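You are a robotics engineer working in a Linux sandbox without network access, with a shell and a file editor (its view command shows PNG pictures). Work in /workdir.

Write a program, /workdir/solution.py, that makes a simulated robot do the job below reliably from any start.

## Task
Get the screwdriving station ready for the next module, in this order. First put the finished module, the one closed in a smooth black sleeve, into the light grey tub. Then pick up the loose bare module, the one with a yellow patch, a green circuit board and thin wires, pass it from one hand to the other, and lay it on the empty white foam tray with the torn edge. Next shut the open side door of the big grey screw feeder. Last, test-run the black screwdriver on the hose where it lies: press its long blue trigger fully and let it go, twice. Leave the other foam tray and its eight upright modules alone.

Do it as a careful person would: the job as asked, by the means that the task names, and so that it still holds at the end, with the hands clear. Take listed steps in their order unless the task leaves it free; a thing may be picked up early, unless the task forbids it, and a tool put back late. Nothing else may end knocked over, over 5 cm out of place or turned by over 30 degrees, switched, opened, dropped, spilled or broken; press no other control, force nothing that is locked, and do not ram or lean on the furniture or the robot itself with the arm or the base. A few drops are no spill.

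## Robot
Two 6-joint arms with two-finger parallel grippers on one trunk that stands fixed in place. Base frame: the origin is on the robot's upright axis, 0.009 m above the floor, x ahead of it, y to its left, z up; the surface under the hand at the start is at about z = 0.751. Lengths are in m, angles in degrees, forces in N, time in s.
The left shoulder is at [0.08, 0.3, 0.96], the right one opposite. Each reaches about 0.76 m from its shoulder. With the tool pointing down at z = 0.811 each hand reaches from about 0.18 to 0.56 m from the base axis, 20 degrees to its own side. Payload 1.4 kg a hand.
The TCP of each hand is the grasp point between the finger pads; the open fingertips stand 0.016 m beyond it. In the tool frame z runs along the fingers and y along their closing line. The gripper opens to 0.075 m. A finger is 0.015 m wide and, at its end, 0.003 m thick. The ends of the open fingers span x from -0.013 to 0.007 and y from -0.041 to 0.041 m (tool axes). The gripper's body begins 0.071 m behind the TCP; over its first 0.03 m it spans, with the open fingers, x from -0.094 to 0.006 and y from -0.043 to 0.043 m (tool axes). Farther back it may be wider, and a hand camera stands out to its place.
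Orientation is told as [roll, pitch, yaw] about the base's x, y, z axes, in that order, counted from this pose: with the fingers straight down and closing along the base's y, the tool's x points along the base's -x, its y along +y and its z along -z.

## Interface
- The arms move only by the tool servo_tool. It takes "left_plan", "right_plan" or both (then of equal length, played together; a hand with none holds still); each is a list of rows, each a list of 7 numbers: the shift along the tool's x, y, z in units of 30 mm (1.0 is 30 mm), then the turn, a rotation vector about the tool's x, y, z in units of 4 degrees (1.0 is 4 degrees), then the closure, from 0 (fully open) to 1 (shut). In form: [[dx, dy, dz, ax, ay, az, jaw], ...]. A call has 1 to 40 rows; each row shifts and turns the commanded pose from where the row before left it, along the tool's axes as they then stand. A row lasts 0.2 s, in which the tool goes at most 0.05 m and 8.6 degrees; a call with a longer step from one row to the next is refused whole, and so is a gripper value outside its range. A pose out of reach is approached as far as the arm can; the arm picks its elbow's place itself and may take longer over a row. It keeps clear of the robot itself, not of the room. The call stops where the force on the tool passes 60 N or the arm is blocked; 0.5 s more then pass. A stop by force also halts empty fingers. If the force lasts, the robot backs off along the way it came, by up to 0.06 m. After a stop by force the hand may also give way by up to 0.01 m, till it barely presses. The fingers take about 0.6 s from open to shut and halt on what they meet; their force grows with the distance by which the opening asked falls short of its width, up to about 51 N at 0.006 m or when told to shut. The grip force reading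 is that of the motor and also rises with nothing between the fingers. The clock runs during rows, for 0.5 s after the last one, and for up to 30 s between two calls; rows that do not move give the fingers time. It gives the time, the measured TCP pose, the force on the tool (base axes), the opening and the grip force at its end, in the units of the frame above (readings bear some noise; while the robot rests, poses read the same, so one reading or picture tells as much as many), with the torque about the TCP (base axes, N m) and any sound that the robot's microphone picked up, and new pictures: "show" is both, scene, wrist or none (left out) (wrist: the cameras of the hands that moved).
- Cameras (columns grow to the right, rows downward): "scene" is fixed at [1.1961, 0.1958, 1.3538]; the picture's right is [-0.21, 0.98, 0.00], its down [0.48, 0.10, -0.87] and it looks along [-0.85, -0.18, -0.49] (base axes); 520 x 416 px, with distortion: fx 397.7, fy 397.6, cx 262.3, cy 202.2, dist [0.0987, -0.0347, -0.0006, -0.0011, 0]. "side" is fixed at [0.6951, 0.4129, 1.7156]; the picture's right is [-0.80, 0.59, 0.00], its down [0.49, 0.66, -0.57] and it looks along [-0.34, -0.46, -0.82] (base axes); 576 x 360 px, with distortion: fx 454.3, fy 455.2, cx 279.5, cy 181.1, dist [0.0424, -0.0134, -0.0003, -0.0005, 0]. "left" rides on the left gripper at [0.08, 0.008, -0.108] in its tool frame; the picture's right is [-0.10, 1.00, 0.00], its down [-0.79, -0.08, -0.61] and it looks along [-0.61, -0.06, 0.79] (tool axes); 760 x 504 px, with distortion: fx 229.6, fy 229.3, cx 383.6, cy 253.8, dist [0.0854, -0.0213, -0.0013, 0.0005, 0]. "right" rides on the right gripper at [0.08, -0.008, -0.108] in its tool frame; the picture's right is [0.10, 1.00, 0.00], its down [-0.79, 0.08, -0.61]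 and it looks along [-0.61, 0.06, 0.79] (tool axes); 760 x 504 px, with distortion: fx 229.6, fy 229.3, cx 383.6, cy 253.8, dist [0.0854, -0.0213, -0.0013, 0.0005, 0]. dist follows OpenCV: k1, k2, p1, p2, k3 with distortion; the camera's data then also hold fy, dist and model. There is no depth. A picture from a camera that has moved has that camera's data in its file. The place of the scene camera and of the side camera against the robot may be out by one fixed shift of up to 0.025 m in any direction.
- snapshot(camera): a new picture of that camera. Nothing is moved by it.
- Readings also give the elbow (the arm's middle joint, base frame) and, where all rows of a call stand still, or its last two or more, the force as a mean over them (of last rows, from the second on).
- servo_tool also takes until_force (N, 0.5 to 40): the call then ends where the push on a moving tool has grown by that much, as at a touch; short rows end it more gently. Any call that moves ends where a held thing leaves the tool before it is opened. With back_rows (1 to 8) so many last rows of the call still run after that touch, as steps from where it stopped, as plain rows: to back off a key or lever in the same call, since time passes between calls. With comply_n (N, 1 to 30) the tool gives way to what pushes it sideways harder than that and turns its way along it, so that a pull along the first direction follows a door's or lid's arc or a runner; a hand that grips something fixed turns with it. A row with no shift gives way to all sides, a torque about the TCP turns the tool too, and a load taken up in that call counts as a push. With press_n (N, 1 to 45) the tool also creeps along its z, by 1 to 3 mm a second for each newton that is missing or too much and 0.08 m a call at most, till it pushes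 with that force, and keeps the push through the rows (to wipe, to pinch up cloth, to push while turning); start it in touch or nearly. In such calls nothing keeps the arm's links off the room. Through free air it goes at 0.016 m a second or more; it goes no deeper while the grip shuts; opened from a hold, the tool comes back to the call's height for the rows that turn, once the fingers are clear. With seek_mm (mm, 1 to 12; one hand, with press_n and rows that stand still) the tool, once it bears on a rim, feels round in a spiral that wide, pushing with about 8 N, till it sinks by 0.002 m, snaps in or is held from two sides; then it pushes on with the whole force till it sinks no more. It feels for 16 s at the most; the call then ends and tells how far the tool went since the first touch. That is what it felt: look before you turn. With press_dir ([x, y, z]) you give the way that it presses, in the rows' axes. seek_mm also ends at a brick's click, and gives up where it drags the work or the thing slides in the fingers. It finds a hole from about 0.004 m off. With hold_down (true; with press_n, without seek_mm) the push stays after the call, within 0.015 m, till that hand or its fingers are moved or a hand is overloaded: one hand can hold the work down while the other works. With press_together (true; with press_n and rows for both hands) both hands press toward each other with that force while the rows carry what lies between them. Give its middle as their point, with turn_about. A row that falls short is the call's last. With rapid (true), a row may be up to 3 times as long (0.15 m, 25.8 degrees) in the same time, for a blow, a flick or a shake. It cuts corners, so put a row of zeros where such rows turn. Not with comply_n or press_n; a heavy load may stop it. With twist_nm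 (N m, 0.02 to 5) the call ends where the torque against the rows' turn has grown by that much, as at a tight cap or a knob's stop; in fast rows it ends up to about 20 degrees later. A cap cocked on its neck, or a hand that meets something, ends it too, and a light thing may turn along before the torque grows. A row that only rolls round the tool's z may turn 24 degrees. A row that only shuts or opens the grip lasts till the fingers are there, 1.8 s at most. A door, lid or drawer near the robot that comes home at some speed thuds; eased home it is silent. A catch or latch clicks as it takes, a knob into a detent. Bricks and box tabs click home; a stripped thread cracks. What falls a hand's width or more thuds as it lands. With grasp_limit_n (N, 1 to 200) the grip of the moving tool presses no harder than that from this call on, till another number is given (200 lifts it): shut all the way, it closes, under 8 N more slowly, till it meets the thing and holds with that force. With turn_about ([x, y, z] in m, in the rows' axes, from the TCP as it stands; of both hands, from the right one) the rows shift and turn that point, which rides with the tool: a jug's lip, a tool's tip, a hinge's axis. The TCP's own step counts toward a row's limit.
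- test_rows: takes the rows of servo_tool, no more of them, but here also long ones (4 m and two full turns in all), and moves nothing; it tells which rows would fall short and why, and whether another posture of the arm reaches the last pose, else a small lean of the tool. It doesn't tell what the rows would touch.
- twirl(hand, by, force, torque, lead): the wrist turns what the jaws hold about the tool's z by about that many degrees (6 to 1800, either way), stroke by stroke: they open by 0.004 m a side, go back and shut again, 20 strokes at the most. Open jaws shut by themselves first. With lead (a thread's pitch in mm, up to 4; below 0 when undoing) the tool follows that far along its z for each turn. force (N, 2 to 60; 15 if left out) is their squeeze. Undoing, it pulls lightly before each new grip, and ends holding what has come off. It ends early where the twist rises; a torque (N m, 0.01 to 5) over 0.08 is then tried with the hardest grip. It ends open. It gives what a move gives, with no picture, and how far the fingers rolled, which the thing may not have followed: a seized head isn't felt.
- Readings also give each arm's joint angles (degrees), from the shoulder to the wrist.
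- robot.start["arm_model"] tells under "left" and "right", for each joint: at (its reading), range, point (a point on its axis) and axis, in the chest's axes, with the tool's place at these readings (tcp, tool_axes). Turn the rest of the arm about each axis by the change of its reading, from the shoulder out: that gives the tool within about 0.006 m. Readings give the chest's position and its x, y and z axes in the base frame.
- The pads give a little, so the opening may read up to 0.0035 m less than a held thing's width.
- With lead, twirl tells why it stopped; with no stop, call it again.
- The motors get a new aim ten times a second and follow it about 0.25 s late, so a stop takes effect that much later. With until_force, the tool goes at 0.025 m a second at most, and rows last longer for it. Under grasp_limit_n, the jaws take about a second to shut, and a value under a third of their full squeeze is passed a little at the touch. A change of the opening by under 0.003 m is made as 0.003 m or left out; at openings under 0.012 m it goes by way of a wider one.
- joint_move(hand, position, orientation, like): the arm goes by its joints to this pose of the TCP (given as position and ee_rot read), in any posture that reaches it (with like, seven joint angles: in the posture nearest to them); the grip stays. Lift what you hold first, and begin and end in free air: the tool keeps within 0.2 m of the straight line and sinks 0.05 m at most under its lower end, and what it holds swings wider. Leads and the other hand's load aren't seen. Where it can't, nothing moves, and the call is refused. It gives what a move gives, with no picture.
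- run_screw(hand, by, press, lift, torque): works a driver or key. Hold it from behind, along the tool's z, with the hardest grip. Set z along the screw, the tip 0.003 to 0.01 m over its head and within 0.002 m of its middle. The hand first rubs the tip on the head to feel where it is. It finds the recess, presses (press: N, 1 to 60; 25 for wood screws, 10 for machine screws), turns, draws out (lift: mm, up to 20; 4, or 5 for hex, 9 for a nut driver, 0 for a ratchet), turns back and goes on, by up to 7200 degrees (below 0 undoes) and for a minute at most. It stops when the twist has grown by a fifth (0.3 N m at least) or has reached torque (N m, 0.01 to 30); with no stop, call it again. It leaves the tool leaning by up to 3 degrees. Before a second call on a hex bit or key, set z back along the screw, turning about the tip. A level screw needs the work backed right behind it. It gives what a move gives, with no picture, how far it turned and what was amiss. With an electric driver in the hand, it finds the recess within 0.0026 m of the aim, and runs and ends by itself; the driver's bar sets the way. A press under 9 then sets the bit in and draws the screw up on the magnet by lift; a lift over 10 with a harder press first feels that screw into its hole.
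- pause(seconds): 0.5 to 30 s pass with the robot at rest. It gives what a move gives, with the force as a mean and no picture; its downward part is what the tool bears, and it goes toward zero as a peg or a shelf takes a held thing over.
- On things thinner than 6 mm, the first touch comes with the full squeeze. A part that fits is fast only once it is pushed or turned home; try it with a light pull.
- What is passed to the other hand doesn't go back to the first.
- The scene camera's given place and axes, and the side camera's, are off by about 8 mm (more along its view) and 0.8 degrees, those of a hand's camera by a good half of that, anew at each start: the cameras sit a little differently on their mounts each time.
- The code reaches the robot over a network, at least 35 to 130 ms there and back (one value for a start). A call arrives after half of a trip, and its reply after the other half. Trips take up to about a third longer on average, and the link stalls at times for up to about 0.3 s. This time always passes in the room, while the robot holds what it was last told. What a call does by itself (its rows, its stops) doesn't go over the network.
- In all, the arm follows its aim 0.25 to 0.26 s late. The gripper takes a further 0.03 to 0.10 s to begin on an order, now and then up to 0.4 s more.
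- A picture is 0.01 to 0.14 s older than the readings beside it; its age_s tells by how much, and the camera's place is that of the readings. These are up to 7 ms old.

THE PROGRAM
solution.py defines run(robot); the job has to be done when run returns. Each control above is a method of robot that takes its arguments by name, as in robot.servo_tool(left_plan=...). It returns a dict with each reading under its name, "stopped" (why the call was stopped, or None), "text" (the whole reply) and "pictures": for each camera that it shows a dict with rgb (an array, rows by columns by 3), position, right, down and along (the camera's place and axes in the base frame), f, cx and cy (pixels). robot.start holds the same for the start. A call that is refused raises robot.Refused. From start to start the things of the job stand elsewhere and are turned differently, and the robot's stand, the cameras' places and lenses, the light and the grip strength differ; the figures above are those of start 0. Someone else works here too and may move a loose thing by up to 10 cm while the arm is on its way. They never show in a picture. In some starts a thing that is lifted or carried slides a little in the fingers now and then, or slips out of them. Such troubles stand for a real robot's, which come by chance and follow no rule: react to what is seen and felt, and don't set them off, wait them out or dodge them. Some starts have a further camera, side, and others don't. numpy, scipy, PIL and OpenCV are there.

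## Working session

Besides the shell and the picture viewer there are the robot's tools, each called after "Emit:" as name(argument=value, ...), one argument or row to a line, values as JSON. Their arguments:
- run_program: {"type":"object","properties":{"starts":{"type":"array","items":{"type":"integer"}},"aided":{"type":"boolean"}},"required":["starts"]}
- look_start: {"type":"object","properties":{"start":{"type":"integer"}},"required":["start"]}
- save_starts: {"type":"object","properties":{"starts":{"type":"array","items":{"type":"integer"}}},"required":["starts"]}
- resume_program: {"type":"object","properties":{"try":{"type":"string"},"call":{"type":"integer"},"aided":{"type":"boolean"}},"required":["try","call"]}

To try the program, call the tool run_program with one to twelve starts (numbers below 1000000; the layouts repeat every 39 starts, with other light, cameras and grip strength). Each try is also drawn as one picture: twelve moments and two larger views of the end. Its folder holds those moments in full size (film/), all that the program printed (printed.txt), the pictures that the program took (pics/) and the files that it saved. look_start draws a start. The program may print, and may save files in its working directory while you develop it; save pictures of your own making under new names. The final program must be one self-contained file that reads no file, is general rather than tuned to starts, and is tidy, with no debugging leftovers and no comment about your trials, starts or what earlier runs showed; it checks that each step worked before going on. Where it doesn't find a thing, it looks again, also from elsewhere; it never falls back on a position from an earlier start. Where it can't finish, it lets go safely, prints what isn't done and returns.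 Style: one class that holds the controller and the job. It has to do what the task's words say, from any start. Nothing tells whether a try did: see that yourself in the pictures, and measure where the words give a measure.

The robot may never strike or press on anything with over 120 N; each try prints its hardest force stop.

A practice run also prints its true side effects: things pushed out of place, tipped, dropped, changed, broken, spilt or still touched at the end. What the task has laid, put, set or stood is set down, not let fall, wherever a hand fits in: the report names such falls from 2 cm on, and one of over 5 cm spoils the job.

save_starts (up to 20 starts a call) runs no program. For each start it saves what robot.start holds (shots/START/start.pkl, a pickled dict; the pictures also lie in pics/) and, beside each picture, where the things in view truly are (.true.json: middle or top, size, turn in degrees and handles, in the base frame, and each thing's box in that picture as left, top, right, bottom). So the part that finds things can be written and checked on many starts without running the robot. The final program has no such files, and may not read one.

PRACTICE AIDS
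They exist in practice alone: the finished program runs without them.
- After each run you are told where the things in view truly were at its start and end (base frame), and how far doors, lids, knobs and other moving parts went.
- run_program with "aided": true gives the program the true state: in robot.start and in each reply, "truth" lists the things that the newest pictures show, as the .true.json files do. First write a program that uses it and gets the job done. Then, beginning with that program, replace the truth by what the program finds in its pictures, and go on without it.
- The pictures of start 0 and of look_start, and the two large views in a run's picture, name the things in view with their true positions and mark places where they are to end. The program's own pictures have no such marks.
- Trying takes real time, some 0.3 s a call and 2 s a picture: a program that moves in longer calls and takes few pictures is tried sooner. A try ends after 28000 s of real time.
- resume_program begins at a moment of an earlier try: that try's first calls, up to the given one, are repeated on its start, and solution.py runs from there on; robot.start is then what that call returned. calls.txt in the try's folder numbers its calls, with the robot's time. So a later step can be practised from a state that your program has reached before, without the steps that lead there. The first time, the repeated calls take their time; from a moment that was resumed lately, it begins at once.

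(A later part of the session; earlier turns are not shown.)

Emit:
run_program(
  starts=[25,30,32,33,34,36,37,38],
  aided=true,
)

```text
start 25: the program ran to its end; ended at 289 s after 137 calls; force stops 0; side effects: none; picture: runs/026_start25/film.png
truly, at the start (base frame, m): sleeved module middle [0.35, -0.199, 0.762], turned -64.0 degrees; pass tub middle [0.472, -0.097, 0.769], turned 161.0 degrees; electronics module middle [0.344, -0.075, 0.762], turned 161.0 degrees; torn foam tray middle [0.631, -0.158, 0.76], turned -98.0 degrees; separator door middle [0.616, -0.315, 0.967], turned to 40.0 degrees (shut 0.0, open 110.0); screwdriver trigger middle [0.427, -0.367, 0.796], turned to -0.0 degrees (shut 0.0, open 3.0); auto-feed screwdriver middle [0.471, -0.319, 0.775], turned -144.0 degrees; clear screw tube middle [0.488, -0.367, 0.816]; screwdriver direction switch middle [0.375, -0.4, 0.793], slid to -0.004 (shut -0.004, open 0.004); screwdriver hose bundle middle [0.495, -0.484, 0.761]; vibration dial middle [0.591, -0.423, 1.061], turned to 0.0 degrees (shut -110.0, open 110.0); feeder power switch middle [0.56, -0.492, 1.068], turned to 24.0 degrees (shut -24.0, open 24.0); screw feeder middle [0.693, -0.476, 0.903], turned -177.0 degrees; round sticker middle [0.599, 0.064, 0.753], turned -24.0 degrees; manual feed button middle [0.724, -0.349, 0.811], slid to -0.0 (shut 0.0, open 0.002); counter reset button middle [0.629, -0.484, 1.055], slid to -0.0 (shut 0.0, open 0.002)
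truly, at the end (base frame, m): sleeved module middle [0.47, -0.101, 0.765], turned 69.0 degrees; pass tub middle [0.472, -0.097, 0.769], turned 161.0 degrees; electronics module middle [0.636, -0.152, 0.776], turned 6.0 degrees; torn foam tray middle [0.631, -0.158, 0.76], turned -98.0 degrees; separator door middle [0.604, -0.356, 0.967], turned to 0.0 degrees (shut 0.0, open 110.0); screwdriver trigger middle [0.427, -0.367, 0.796], turned to -0.0 degrees (shut 0.0, open 3.0); screwdriver direction switch middle [0.375, -0.4, 0.793], slid to -0.004 (shut -0.004, open 0.004); clear screw tube middle [0.488, -0.367, 0.816]; auto-feed screwdriver middle [0.471, -0.319, 0.775], turned -144.0 degrees; screwdriver hose bundle middle [0.495, -0.484, 0.761]; feeder power switch middle [0.56, -0.492, 1.068], turned to 24.0 degrees (shut -24.0, open 24.0); vibration dial middle [0.591, -0.423, 1.061], turned to -0.0 degrees (shut -110.0, open 110.0); module holder middle [0.566, 0.576, 0.767], turned -91.0 degrees; counter reset button middle [0.629, -0.484, 1.055], slid to -0.0 (shut 0.0, open 0.002)
truly, parts that move: separator door turns from 0 (shut) to 110 (open) degrees: 40 at the start, 0 to 40 on the way, 0 at the end; screwdriver trigger turns from 0 (shut) to 3 (open) degrees: -0 at the start, -0 to 3.4 on the way, -0 at the end; screwdriver direction switch slides from -4 (shut) to 4 (open) mm: -4 at the start, -4 to -4 on the way, -4 at the end; vibration dial turns from -110 (shut) to 110 (open) degrees: 0 at the start, 0 to 0 on the way, -0 at the end; feeder power switch turns from -24 (shut) to 24 (open) degrees: 24 at the start, 24 to 24 on the way, 24 at the end; manual feed button slides from 0 (shut) to 2 (open) mm: -0 at the start, -0 to -0 on the way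, -0 at the end; counter reset button slides from 0 (shut) to 2 (open) mm: -0 at the start, -0 to -0 on the way, -0 at the end; change bit button slides from 0 (shut) to 2 (open) mm: -0 at the start, -0 to -0 on the way, -0 at the end
The job is done.

start 30: the program ran to its end; ended at 277 s after 134 calls; force stops 0; side effects: none; picture: runs/026_start30/film.png
truly, at the start (base frame, m): sleeved module middle [0.348, -0.153, 0.76], turned -64.0 degrees; pass tub middle [0.464, -0.019, 0.768], turned 79.0 degrees; electronics module middle [0.262, -0.036, 0.761], turned -94.0 degrees; torn foam tray middle [0.628, -0.009, 0.759], turned -76.0 degrees; separator door middle [0.612, -0.271, 0.966], turned to 35.9 degrees (shut 0.0, open 110.0); screwdriver trigger middle [0.426, -0.32, 0.794], turned to -0.0 degrees (shut 0.0, open 3.0); screwdriver direction switch middle [0.374, -0.353, 0.792], slid to -0.004 (shut -0.004, open 0.004); auto-feed screwdriver middle [0.47, -0.272, 0.774], turned -144.0 degrees; clear screw tube middle [0.487, -0.32, 0.815]; screwdriver hose bundle middle [0.499, -0.435, 0.759]; round sticker middle [0.595, 0.112, 0.752], turned -24.0 degrees; tape strip middle [0.545, 0.051, 0.752], turned -94.0 degrees; vibration dial middle [0.59, -0.375, 1.06], turned to 0.0 degrees (shut -110.0, open 110.0); feeder power switch middle [0.56, -0.444, 1.067], turned to 24.0 degrees (shut -24.0, open 24.0); module holder middle [0.56, 0.624, 0.767], turned -91.0 degrees; counter reset button middle [0.628, -0.435, 1.053], slid to -0.0 (shut 0.0, open 0.002)
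truly, at the end (base frame, m): sleeved module middle [0.465, -0.02, 0.764], turned -10.0 degrees; pass tub middle [0.464, -0.019, 0.768], turned 79.0 degrees; electronics module middle [0.647, 0.0, 0.775], turned -24.0 degrees; torn foam tray middle [0.628, -0.009, 0.759], turned -76.0 degrees; separator door middle [0.603, -0.308, 0.966], turned to 0.0 degrees (shut 0.0, open 110.0); screwdriver trigger middle [0.426, -0.32, 0.794], turned to -0.0 degrees (shut 0.0, open 3.0); screwdriver direction switch middle [0.374, -0.353, 0.792], slid to -0.004 (shut -0.004, open 0.004); clear screw tube middle [0.487, -0.32, 0.815]; screwdriver hose bundle middle [0.499, -0.435, 0.759]; feeder power switch middle [0.56, -0.444, 1.067], turned to 24.0 degrees (shut -24.0, open 24.0); auto-feed screwdriver middle [0.47, -0.272, 0.774], turned -144.0 degrees; vibration dial middle [0.59, -0.375, 1.06], turned to -0.0 degrees (shut -110.0, open 110.0); counter reset button middle [0.628, -0.435, 1.053], slid to -0.0 (shut 0.0, open 0.002)
truly, parts that move: separator door turns from 0 (shut) to 110 (open) degrees: 35.9 at the start, 0 to 35.9 on the way, 0 at the end; screwdriver trigger turns from 0 (shut) to 3 (open) degrees: -0 at the start, -0 to 3.4 on the way, -0 at the end; screwdriver direction switch slides from -4 (shut) to 4 (open) mm: -4 at the start, -4 to -4 on the way, -4 at the end; vibration dial turns from -110 (shut) to 110 (open) degrees: 0 at the start, 0 to 0 on the way, -0 at the end; feeder power switch turns from -24 (shut) to 24 (open) degrees: 24 at the start, 24 to 24 on the way, 24 at the end; counter reset button slides from 0 (shut) to 2 (open) mm: -0 at the start, -0 to -0 on the way, -0 at the end; manual feed button slides from 0 (shut) to 2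 (open) mm: -0 at the start, -0 to -0 on the way, -0 at the end; change bit button slides from 0 (shut) to 2 (open) mm: -0 at the start, -0 to -0 on the way, -0 at the end
The job is done.

start 32: the program ran to its end; ended at 333 s after 171 calls; force stops 0; side effects: none; picture: runs/026_start32/film.png
truly, at the start (base frame, m): sleeved module middle [0.437, -0.132, 0.776], turned -55.0 degrees; pass tub middle [0.623, 0.204, 0.785], turned -66.0 degrees; electronics module middle [0.29, 0.077, 0.776], turned 166.0 degrees; torn foam tray middle [0.71, 0.012, 0.774], turned -80.0 degrees; separator door middle [0.716, -0.21, 0.981], turned to 33.9 degrees (shut 0.0, open 110.0); screwdriver trigger middle [0.54, -0.286, 0.81], turned to -0.0 degrees (shut 0.0, open 3.0); screwdriver direction switch middle [0.494, -0.327, 0.807], slid to -0.004 (shut -0.004, open 0.004); auto-feed screwdriver middle [0.576, -0.231, 0.789], turned -135.0 degrees; clear screw tube middle [0.6, -0.276, 0.83]; screwdriver hose bundle middle [0.606, -0.385, 0.775]; tape strip middle [0.6, 0.099, 0.768], turned -85.0 degrees; feeder power switch middle [0.692, -0.387, 1.082], turned to 24.0 degrees (shut -24.0, open 24.0); vibration dial middle [0.711, -0.314, 1.076], turned to 0.0 degrees (shut -110.0, open 110.0); module holder middle [0.525, 0.668, 0.782], turned -82.0 degrees; screw feeder middle [0.821, -0.35, 0.917], turned -168.0 degrees; counter reset button middle [0.758, -0.368, 1.069], slid to -0.0 (shut 0.0, open 0.002)
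truly, at the end (base frame, m): sleeved module middle [0.624, 0.202, 0.78], turned 30.0 degrees; pass tub middle [0.624, 0.204, 0.785], turned -66.0 degrees; electronics module middle [0.719, 0.018, 0.79], turned -23.0 degrees; torn foam tray middle [0.71, 0.012, 0.774], turned -80.0 degrees; separator door middle [0.714, -0.247, 0.981], turned to 0.0 degrees (shut 0.0, open 110.0); screwdriver trigger middle [0.54, -0.286, 0.81], turned to -0.0 degrees (shut 0.0, open 3.0); screwdriver direction switch middle [0.494, -0.327, 0.807], slid to -0.004 (shut -0.004, open 0.004)
truly, parts that move: separator door turns from 0 (shut) to 110 (open) degrees: 33.9 at the start, 0 to 33.9 on the way, 0 at the end; screwdriver trigger turns from 0 (shut) to 3 (open) degrees: -0 at the start, -0 to 3.4 on the way, -0 at the end; screwdriver direction switch slides from -4 (shut) to 4 (open) mm: -4 at the start, -4 to -4 on the way, -4 at the end; feeder power switch turns from -24 (shut) to 24 (open) degrees: 24 at the start, 24 to 24 on the way, 24 at the end; vibration dial turns from -110 (shut) to 110 (open) degrees: 0 at the start, 0 to 0 on the way, -0 at the end; counter reset button slides from 0 (shut) to 2 (open) mm: -0 at the start, -0 to -0 on the way, -0 at the end; manual feed button slides from 0 (shut) to 2 (open) mm: -0 at the start, -0 to -0 on the way, -0 at the end; change bit button slides from 0 (shut) to 2 (open) mm: -0 at the start, -0 to -0 on the way, -0 at the end
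The job is done.

start 33: the program ran to its end; ended at 288 s after 148 calls; force stops 0; side effects: none; picture: runs/026_start33/film.png
truly, at the start (base frame, m): sleeved module middle [0.346, -0.124, 0.766], turned -64.0 degrees; pass tub middle [0.436, 0.123, 0.774], turned 171.0 degrees; electronics module middle [0.396, -0.042, 0.766], turned 170.0 degrees; torn foam tray middle [0.673, -0.006, 0.765], turned -111.0 degrees; separator door middle [0.614, -0.238, 0.972], turned to 40.0 degrees (shut 0.0, open 110.0); screwdriver trigger middle [0.424, -0.292, 0.8], turned to -0.0 degrees (shut 0.0, open 3.0); screwdriver direction switch middle [0.373, -0.325, 0.797], slid to -0.004 (shut -0.004, open 0.004); auto-feed screwdriver middle [0.469, -0.244, 0.779], turned -144.0 degrees; clear screw tube middle [0.486, -0.291, 0.82]; screwdriver hose bundle middle [0.494, -0.402, 0.765]; round sticker middle [0.593, 0.141, 0.758], turned -24.0 degrees; tape strip middle [0.543, 0.08, 0.758], turned -94.0 degrees; feeder power switch middle [0.559, -0.415, 1.072], turned to 24.0 degrees (shut -24.0, open 24.0); vibration dial middle [0.59, -0.346, 1.066], turned to 0.0 degrees (shut -110.0, open 110.0); screw feeder middle [0.692, -0.399, 0.908], turned -177.0 degrees; counter reset button middle [0.628, -0.406, 1.059], slid to -0.0 (shut 0.0, open 0.002)
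truly, at the end (base frame, m): sleeved module middle [0.435, 0.125, 0.77], turned -99.0 degrees; pass tub middle [0.441, 0.122, 0.774], turned 171.0 degrees; electronics module middle [0.68, -0.001, 0.78], turned 30.0 degrees; torn foam tray middle [0.673, -0.006, 0.765], turned -111.0 degrees; separator door middle [0.602, -0.28, 0.972], turned to -0.0 degrees (shut 0.0, open 110.0); screwdriver trigger middle [0.424, -0.292, 0.8], turned to -0.0 degrees (shut 0.0, open 3.0); screwdriver direction switch middle [0.373, -0.325, 0.797], slid to -0.004 (shut -0.004, open 0.004); screwdriver hose bundle middle [0.494, -0.402, 0.765]; feeder power switch middle [0.559, -0.415, 1.072], turned to 24.0 degrees (shut -24.0, open 24.0); clear screw tube middle [0.486, -0.291, 0.821]; auto-feed screwdriver middle [0.469, -0.244, 0.779], turned -144.0 degrees; vibration dial middle [0.59, -0.346, 1.066], turned to -0.0 degrees (shut -110.0, open 110.0); counter reset button middle [0.628, -0.406, 1.059], slid to -0.0 (shut 0.0, open 0.002); module holder middle [0.556, 0.653, 0.772], turned -91.0 degrees
truly, parts that move: separator door turns from 0 (shut) to 110 (open) degrees: 40 at the start, -0 to 40 on the way, -0 at the end; screwdriver trigger turns from 0 (shut) to 3 (open) degrees: -0 at the start, -0 to 3.4 on the way, -0 at the end; screwdriver direction switch slides from -4 (shut) to 4 (open) mm: -4 at the start, -4 to -4 on the way, -4 at the end; feeder power switch turns from -24 (shut) to 24 (open) degrees: 24 at the start, 24 to 24 on the way, 24 at the end; vibration dial turns from -110 (shut) to 110 (open) degrees: 0 at the start, 0 to 0 on the way, -0 at the end; counter reset button slides from 0 (shut) to 2 (open) mm: -0 at the start, -0 to -0 on the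 way, -0 at the end; manual feed button slides from 0 (shut) to 2 (open) mm: -0 at the start, -0 to -0 on the way, -0 at the end; change bit button slides from 0 (shut) to 2 (open) mm: -0 at the start, -0 to -0 on the way, -0 at the end
The job is done.

start 34: the program ran to its end; ended at 275 s after 137 calls; force stops 0; side effects: none; picture: runs/026_start34/film.png
truly, at the start (base frame, m): sleeved module middle [0.34, -0.141, 0.765], turned -54.0 degrees; pass tub middle [0.416, 0.205, 0.775], turned -82.0 degrees; electronics module middle [0.291, 0.068, 0.765], turned -36.0 degrees; torn foam tray middle [0.596, 0.036, 0.764], turned 114.0 degrees; separator door middle [0.622, -0.208, 0.971], turned to 40.0 degrees (shut 0.0, open 110.0); screwdriver trigger middle [0.445, -0.293, 0.799], turned to -0.0 degrees (shut 0.0, open 3.0); screwdriver direction switch middle [0.399, -0.334, 0.796], slid to -0.004 (shut -0.004, open 0.004); auto-feed screwdriver middle [0.48, -0.238, 0.778], turned -134.0 degrees; clear screw tube middle [0.505, -0.282, 0.82]; round sticker middle [0.539, 0.162, 0.757], turned -14.0 degrees; tape strip middle [0.499, 0.094, 0.757], turned -85.0 degrees; screwdriver hose bundle middle [0.534, -0.4, 0.764]; feeder power switch middle [0.598, -0.392, 1.071], turned to 24.0 degrees (shut -24.0, open 24.0); vibration dial middle [0.617, -0.319, 1.065], turned to 0.0 degrees (shut -110.0, open 110.0); module holder middle [0.417, 0.661, 0.773], turned -81.0 degrees; reject tub middle [0.647, 0.566, 0.775], turned -80.0 degrees
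truly, at the end (base frame, m): sleeved module middle [0.419, 0.205, 0.77], turned 10.0 degrees; pass tub middle [0.416, 0.205, 0.775], turned -82.0 degrees; electronics module middle [0.602, 0.037, 0.779], turned -21.0 degrees; torn foam tray middle [0.596, 0.036, 0.764], turned 114.0 degrees; separator door middle [0.618, -0.251, 0.971], turned to -0.0 degrees (shut 0.0, open 110.0); screwdriver trigger middle [0.445, -0.293, 0.799], turned to -0.0 degrees (shut 0.0, open 3.0); screwdriver direction switch middle [0.399, -0.334, 0.797], slid to -0.004 (shut -0.004, open 0.004); module holder middle [0.417, 0.661, 0.773], turned -81.0 degrees; clear screw tube middle [0.505, -0.282, 0.82]; auto-feed screwdriver middle [0.48, -0.238, 0.778], turned -134.0 degrees; screwdriver hose bundle middle [0.534, -0.4, 0.764]; feeder power switch middle [0.598, -0.392, 1.071], turned to 24.0 degrees (shut -24.0, open 24.0); vibration dial middle [0.617, -0.319, 1.065], turned to -0.0 degrees (shut -110.0, open 110.0)
truly, parts that move: separator door turns from 0 (shut) to 110 (open) degrees: 40 at the start, -0 to 40 on the way, -0 at the end; screwdriver trigger turns from 0 (shut) to 3 (open) degrees: -0 at the start, -0 to 3.4 on the way, -0 at the end; screwdriver direction switch slides from -4 (shut) to 4 (open) mm: -4 at the start, -4 to -4 on the way, -4 at the end; feeder power switch turns from -24 (shut) to 24 (open) degrees: 24 at the start, 24 to 24 on the way, 24 at the end; vibration dial turns from -110 (shut) to 110 (open) degrees: 0 at the start, 0 to 0 on the way, -0 at the end; counter reset button slides from 0 (shut) to 2 (open) mm: -0 at the start, -0 to -0 on the way, -0 at the end; manual feed button slides from 0 (shut) to 2 (open) mm: -0 at the start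, -0 to -0 on the way, -0 at the end; change bit button slides from 0 (shut) to 2 (open) mm: -0 at the start, -0 to -0 on the way, -0 at the end
The job is done.

start 36: the program ran to its end; ended at 280 s after 145 calls; force stops 0; side effects: none; picture: runs/026_start36/film.png
truly, at the start (base frame, m): sleeved module middle [0.384, -0.076, 0.776], turned -57.0 degrees; pass tub middle [0.53, 0.167, 0.785], turned -109.0 degrees; electronics module middle [0.367, 0.063, 0.777], turned 153.0 degrees; torn foam tray middle [0.658, 0.001, 0.775], turned -90.0 degrees; separator door middle [0.664, -0.157, 0.982], turned to 40.0 degrees (shut 0.0, open 110.0); screwdriver trigger middle [0.482, -0.233, 0.811], turned to -0.0 degrees (shut 0.0, open 3.0); screwdriver direction switch middle [0.435, -0.272, 0.808], slid to -0.004 (shut -0.004, open 0.004); clear screw tube middle [0.543, -0.225, 0.831]; auto-feed screwdriver middle [0.52, -0.18, 0.79], turned -137.0 degrees; screwdriver hose bundle middle [0.566, -0.337, 0.775]; round sticker middle [0.598, 0.217, 0.768], turned -17.0 degrees; feeder power switch middle [0.63, -0.34, 1.083], turned to 24.0 degrees (shut -24.0, open 24.0); vibration dial middle [0.652, -0.268, 1.076], turned to 0.0 degrees (shut -110.0, open 110.0); screw feeder middle [0.76, -0.307, 0.918], turned -170.0 degrees; counter reset button middle [0.697, -0.323, 1.07], slid to -0.0 (shut 0.0, open 0.002); manual feed button middle [0.775, -0.177, 0.826], slid to -0.0 (shut 0.0, open 0.002)
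truly, at the end (base frame, m): sleeved module middle [0.53, 0.168, 0.78], turned -20.0 degrees; pass tub middle [0.53, 0.167, 0.785], turned -109.0 degrees; electronics module middle [0.665, 0.001, 0.791], turned -31.0 degrees; torn foam tray middle [0.658, 0.001, 0.775], turned -90.0 degrees; separator door middle [0.657, -0.2, 0.982], turned to -0.0 degrees (shut 0.0, open 110.0); screwdriver trigger middle [0.482, -0.233, 0.811], turned to -0.0 degrees (shut 0.0, open 3.0); screwdriver direction switch middle [0.435, -0.272, 0.808], slid to -0.004 (shut -0.004, open 0.004); module holder middle [0.5, 0.721, 0.784], turned -84.0 degrees; screwdriver hose bundle middle [0.566, -0.337, 0.775]; clear screw tube middle [0.543, -0.225, 0.831]; auto-feed screwdriver middle [0.52, -0.18, 0.79], turned -137.0 degrees; feeder power switch middle [0.63, -0.34, 1.083], turned to 24.0 degrees (shut -24.0, open 24.0)
truly, parts that move: separator door turns from 0 (shut) to 110 (open) degrees: 40 at the start, -0 to 40 on the way, -0 at the end; screwdriver trigger turns from 0 (shut) to 3 (open) degrees: -0 at the start, -0 to 3.4 on the way, -0 at the end; screwdriver direction switch slides from -4 (shut) to 4 (open) mm: -4 at the start, -4 to -4 on the way, -4 at the end; feeder power switch turns from -24 (shut) to 24 (open) degrees: 24 at the start, 24 to 24 on the way, 24 at the end; vibration dial turns from -110 (shut) to 110 (open) degrees: 0 at the start, 0 to 0 on the way, -0 at the end; counter reset button slides from 0 (shut) to 2 (open) mm: -0 at the start, -0 to -0 on the way, -0 at the end; manual feed button slides from 0 (shut) to 2 (open) mm: -0 at the start, -0 to -0 on the way, -0 at the end; change bit button slides from 0 (shut) to 2 (open) mm: -0 at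 the start, -0 to -0 on the way, -0 at the end
The job is done.

start 37: the program ran to its end; ended at 276 s after 142 calls; force stops 0; side effects: none; picture: runs/026_start37/film.png
truly, at the start (base frame, m): sleeved module middle [0.417, -0.082, 0.777], turned -53.0 degrees; pass tub middle [0.423, 0.158, 0.787], turned 98.0 degrees; electronics module middle [0.529, 0.026, 0.777], turned -110.0 degrees; torn foam tray middle [0.667, 0.128, 0.775], turned 93.0 degrees; separator door middle [0.702, -0.142, 0.982], turned to 43.6 degrees (shut 0.0, open 110.0); screwdriver trigger middle [0.524, -0.233, 0.811], turned to -0.0 degrees (shut 0.0, open 3.0); screwdriver direction switch middle [0.479, -0.274, 0.808], slid to -0.004 (shut -0.004, open 0.004); auto-feed screwdriver middle [0.559, -0.177, 0.79], turned -133.0 degrees; clear screw tube middle [0.584, -0.221, 0.831]; screwdriver hose bundle middle [0.616, -0.338, 0.776]; tape strip middle [0.574, 0.154, 0.769], turned -84.0 degrees; round sticker middle [0.612, 0.223, 0.769], turned -13.0 degrees; feeder power switch middle [0.678, -0.33, 1.083], turned to 24.0 degrees (shut -24.0, open 24.0); vibration dial middle [0.696, -0.257, 1.077], turned to 0.0 degrees (shut -110.0, open 110.0); screw feeder middle [0.806, -0.29, 0.918], turned -167.0 degrees; counter reset button middle [0.744, -0.309, 1.07], slid to -0.0 (shut 0.0, open 0.002)
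truly, at the end (base frame, m): sleeved module middle [0.429, 0.16, 0.781], turned 10.0 degrees; pass tub middle [0.423, 0.158, 0.787], turned 98.0 degrees; electronics module middle [0.667, 0.129, 0.791], turned -11.0 degrees; torn foam tray middle [0.667, 0.128, 0.775], turned 93.0 degrees; separator door middle [0.696, -0.189, 0.982], turned to -0.0 degrees (shut 0.0, open 110.0); screwdriver trigger middle [0.524, -0.233, 0.811], turned to -0.0 degrees (shut 0.0, open 3.0); screwdriver direction switch middle [0.479, -0.274, 0.808], slid to -0.004 (shut -0.004, open 0.004); module holder middle [0.485, 0.72, 0.783], turned -80.0 degrees
truly, parts that move: separator door turns from 0 (shut) to 110 (open) degrees: 43.6 at the start, -0 to 43.6 on the way, -0 at the end; screwdriver trigger turns from 0 (shut) to 3 (open) degrees: -0 at the start, -0 to 3.4 on the way, -0 at the end; screwdriver direction switch slides from -4 (shut) to 4 (open) mm: -4 at the start, -4 to -4 on the way, -4 at the end; feeder power switch turns from -24 (shut) to 24 (open) degrees: 24 at the start, 24 to 24 on the way, 24 at the end; vibration dial turns from -110 (shut) to 110 (open) degrees: 0 at the start, 0 to 0 on the way, -0 at the end; counter reset button slides from 0 (shut) to 2 (open) mm: -0 at the start, -0 to -0 on the way, -0 at the end; manual feed button slides from 0 (shut) to 2 (open) mm: -0 at the start, -0 to -0 on the way, -0 at the end; change bit button slides from 0 (shut) to 2 (open) mm: -0 at the start, -0 to -0 on the way, -0 at the end
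The job is done.

start 38: the program ran to its end; ended at 264 s after 136 calls; force stops 0; side effects: none; picture: runs/026_start38/film.png
truly, at the start (base frame, m): sleeved module middle [0.369, -0.101, 0.775], turned -54.0 degrees; pass tub middle [0.34, 0.196, 0.784], turned -55.0 degrees; electronics module middle [0.326, 0.027, 0.775], turned 86.0 degrees; torn foam tray middle [0.69, 0.077, 0.774], turned -157.0 degrees; separator door middle [0.65, -0.174, 0.981], turned to 33.9 degrees (shut 0.0, open 110.0); screwdriver trigger middle [0.475, -0.253, 0.809], turned to -0.0 degrees (shut 0.0, open 3.0); screwdriver direction switch middle [0.43, -0.294, 0.806], slid to -0.004 (shut -0.004, open 0.004); clear screw tube middle [0.535, -0.242, 0.83]; auto-feed screwdriver middle [0.51, -0.198, 0.788], turned -134.0 degrees; screwdriver hose bundle middle [0.563, -0.349, 0.774]; round sticker middle [0.567, 0.202, 0.767], turned -14.0 degrees; tape strip middle [0.528, 0.134, 0.767], turned -84.0 degrees; feeder power switch middle [0.629, -0.351, 1.081], turned to 24.0 degrees (shut -24.0, open 24.0); vibration dial middle [0.647, -0.278, 1.075], turned to 0.0 degrees (shut -110.0, open 110.0); screw feeder middle [0.757, -0.312, 0.917], turned -167.0 degrees; counter reset button middle [0.695, -0.331, 1.068], slid to -0.0 (shut 0.0, open 0.002)
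truly, at the end (base frame, m): sleeved module middle [0.338, 0.198, 0.779], turned 40.0 degrees; pass tub middle [0.34, 0.196, 0.784], turned -55.0 degrees; electronics module middle [0.689, 0.078, 0.789], turned 30.0 degrees; torn foam tray middle [0.69, 0.077, 0.774], turned -157.0 degrees; separator door middle [0.648, -0.21, 0.981], turned to -0.0 degrees (shut 0.0, open 110.0); screwdriver trigger middle [0.475, -0.253, 0.809], turned to -0.0 degrees (shut 0.0, open 3.0); screwdriver direction switch middle [0.43, -0.294, 0.807], slid to -0.004 (shut -0.004, open 0.004); module holder middle [0.443, 0.701, 0.783], turned -81.0 degrees; clear screw tube middle [0.535, -0.242, 0.83]; screwdriver hose bundle middle [0.563, -0.349, 0.774]; auto-feed screwdriver middle [0.51, -0.198, 0.788], turned -134.0 degrees; feeder power switch middle [0.629, -0.351, 1.081], turned to 24.0 degrees (shut -24.0, open 24.0)
truly, parts that move: separator door turns from 0 (shut) to 110 (open) degrees: 33.9 at the start, -0 to 33.9 on the way, -0 at the end; screwdriver trigger turns from 0 (shut) to 3 (open) degrees: -0 at the start, -0 to 3.4 on the way, -0 at the end; screwdriver direction switch slides from -4 (shut) to 4 (open) mm: -4 at the start, -4 to -4 on the way, -4 at the end; feeder power switch turns from -24 (shut) to 24 (open) degrees: 24 at the start, 24 to 24 on the way, 24 at the end; vibration dial turns from -110 (shut) to 110 (open) degrees: 0 at the start, 0 to 0 on the way, -0 at the end; counter reset button slides from 0 (shut) to 2 (open) mm: -0 at the start, -0 to -0 on the way, -0 at the end; manual feed button slides from 0 (shut) to 2 (open) mm: -0 at the start, -0 to -0 on the way, -0 at the end; change bit button slides from 0 (shut) to 2 (open)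 mm: -0 at the start, -0 to -0 on the way, -0 at the end
The job is done.
```

```bash
cd /workdir/dev && cat mk.sh && wc -l p*.py x3.py && cat x3.py && python3 rev.py '026*' | head -120
```

```text
#!/bin/bash
# mk.sh experiment.py : builds ../solution.py with harness ; mk.sh : builds final
cd /workdir/dev
cat p?_*.py > sol.py
if [ -n "$1" ]; then cat sol.py harness.py $1 > ../solution.py; else cp sol.py ../solution.py; fi
python3 -m py_compile ../solution.py
  288 p1_head.py
  384 p2_arm.py
  219 p3_cal.py
  334 p4_see.py
  502 p5_job.py
   15 x3.py
 1742 total
def main(st, rec):
    def trace(*a):
        if a[0] != 'cand' or a[-1] > .8: say('  ', *a)
    st.trace = trace
    def wrap(name):
        f = getattr(st, name)
        def g(*a, **k):
            say(f'[{len(rec.log) - 1} v{len(st.views)} t{st.reading["clock"]:.0f}]', name, *[x for x in a if isinstance(x, str)])
            try: return f(*a, **k)
            except RuntimeError as e:
                if not hasattr(e, 'said'): say('  !!', e, st.reading['stopped']); e.said = 1
                raise
        setattr(st, name, g)
    for n in 'locate pick lay_down nudge_toward hand_over shut_door test_screwdriver finish'.split(): wrap(n)
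    st.work()
== 026_start25
   c.sleev 0.87/1; grip 33,2,34; c.tub 0.81/4; h.sleev 0.6; c.bare 0.39/4; holding 0.46,0.92; in hand 0.87,0.76; c.tray 0.85/12; h.bare 0.59; door 36/0.90,37/0.00,-4/0.00,-1/1.07; c.screw 0.94/2
   106:attempt>shut_door ['click']
== 026_start30
   c.sleev 0.86/0; grip 34,2,35; c.tub 0.84/2; h.sleev 0.18; c.bare 0.43/3; holding 0.91,0.88; in hand 0.95,0.93; c.tray 0.79/12; h.bare 0.63; door 35/0.87,8/0.00,-3/0.82; c.screw 0.9/4
   101:attempt>shut_door ['click']
== 026_start32
   c.sleev 0.82/1; grip 33,35,2,35; c.tub 0.85/3; h.sleev 0.33; c.bare 0.84/1,0.38/3; h.bare -1,0.76; holding 0.89,0.66; in hand 0.85,0.83; c.tray 0.79/8; door 33/0.97,0/0.00,-3/0.96; c.screw 0.93/1
   135:attempt>shut_door ['click'] | 136:attempt>shut_door r F17
== 026_start33
   c.sleev 0.8/1; grip 33,2,35; c.tub 0.83/2; h.sleev 0.61; c.bare 0.54/3; holding 0.64,0.62; in hand 0.94,0.87; c.tray 0.88/7; h.bare 0.74; door 39/1.08,-1/0.90; c.screw 0.9/1
   55:lay_down>set_fingers>hold_still pass tub moved 5 | 106:attempt>shut_door ['click']
== 026_start34
   c.sleev 0.83/1; grip 34,2,35; c.tub 0.82/3; h.sleev 0.58; c.bare 0.57/2; holding 0.75,0.44; in hand 0.87,0.87; c.tray 0.84/3; h.bare 0.54; door 37/1.02,-3/1.13; c.screw 0.9/1
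   103:attempt>shut_door ['click']
== 026_start36
   c.sleev 0.77/0; grip 32,2,35; c.tub 0.9/3; h.sleev 0.63; c.bare 0.42/0; holding 0.39,0.5; in hand 0.87,0.85; c.tray 0.88/8; h.bare 0.63; door 40/0.97,-2/1.15; c.screw 0.9/2
   109:attempt>shut_door l F17 | 109:attempt>shut_door ['click']
== 026_start37
   c.sleev 0.86/1; grip 33,2,37; c.tub 0.8/6; h.sleev 0.48; c.bare 0.27/3; holding 0.58,0.73; in hand 0.9,0.84; c.tray 0.85/4; h.bare 0.78; door 41/0.99,-3/1.10; c.screw 0.91/1
   108:attempt>shut_door l F17 | 110:attempt>shut_door ['click']
== 026_start38
   c.sleev 0.8/1; grip 32,2,34; c.tub 0.86/8; h.sleev 0.73; c.bare 0.38/2; holding 0.77,0.67; in hand 0.91,0.84; c.tray 0.87/4; h.bare 0.75; door 31/1.09,-3/1.01; c.screw 0.91/4
   107:attempt>shut_door ['click']
```

```bash
cd /workdir; ls
```

```text
__pycache__
c1.py
dev
m1.py
m2.py
pics
runs
shots
solution.py
start0
tab.py
v
```

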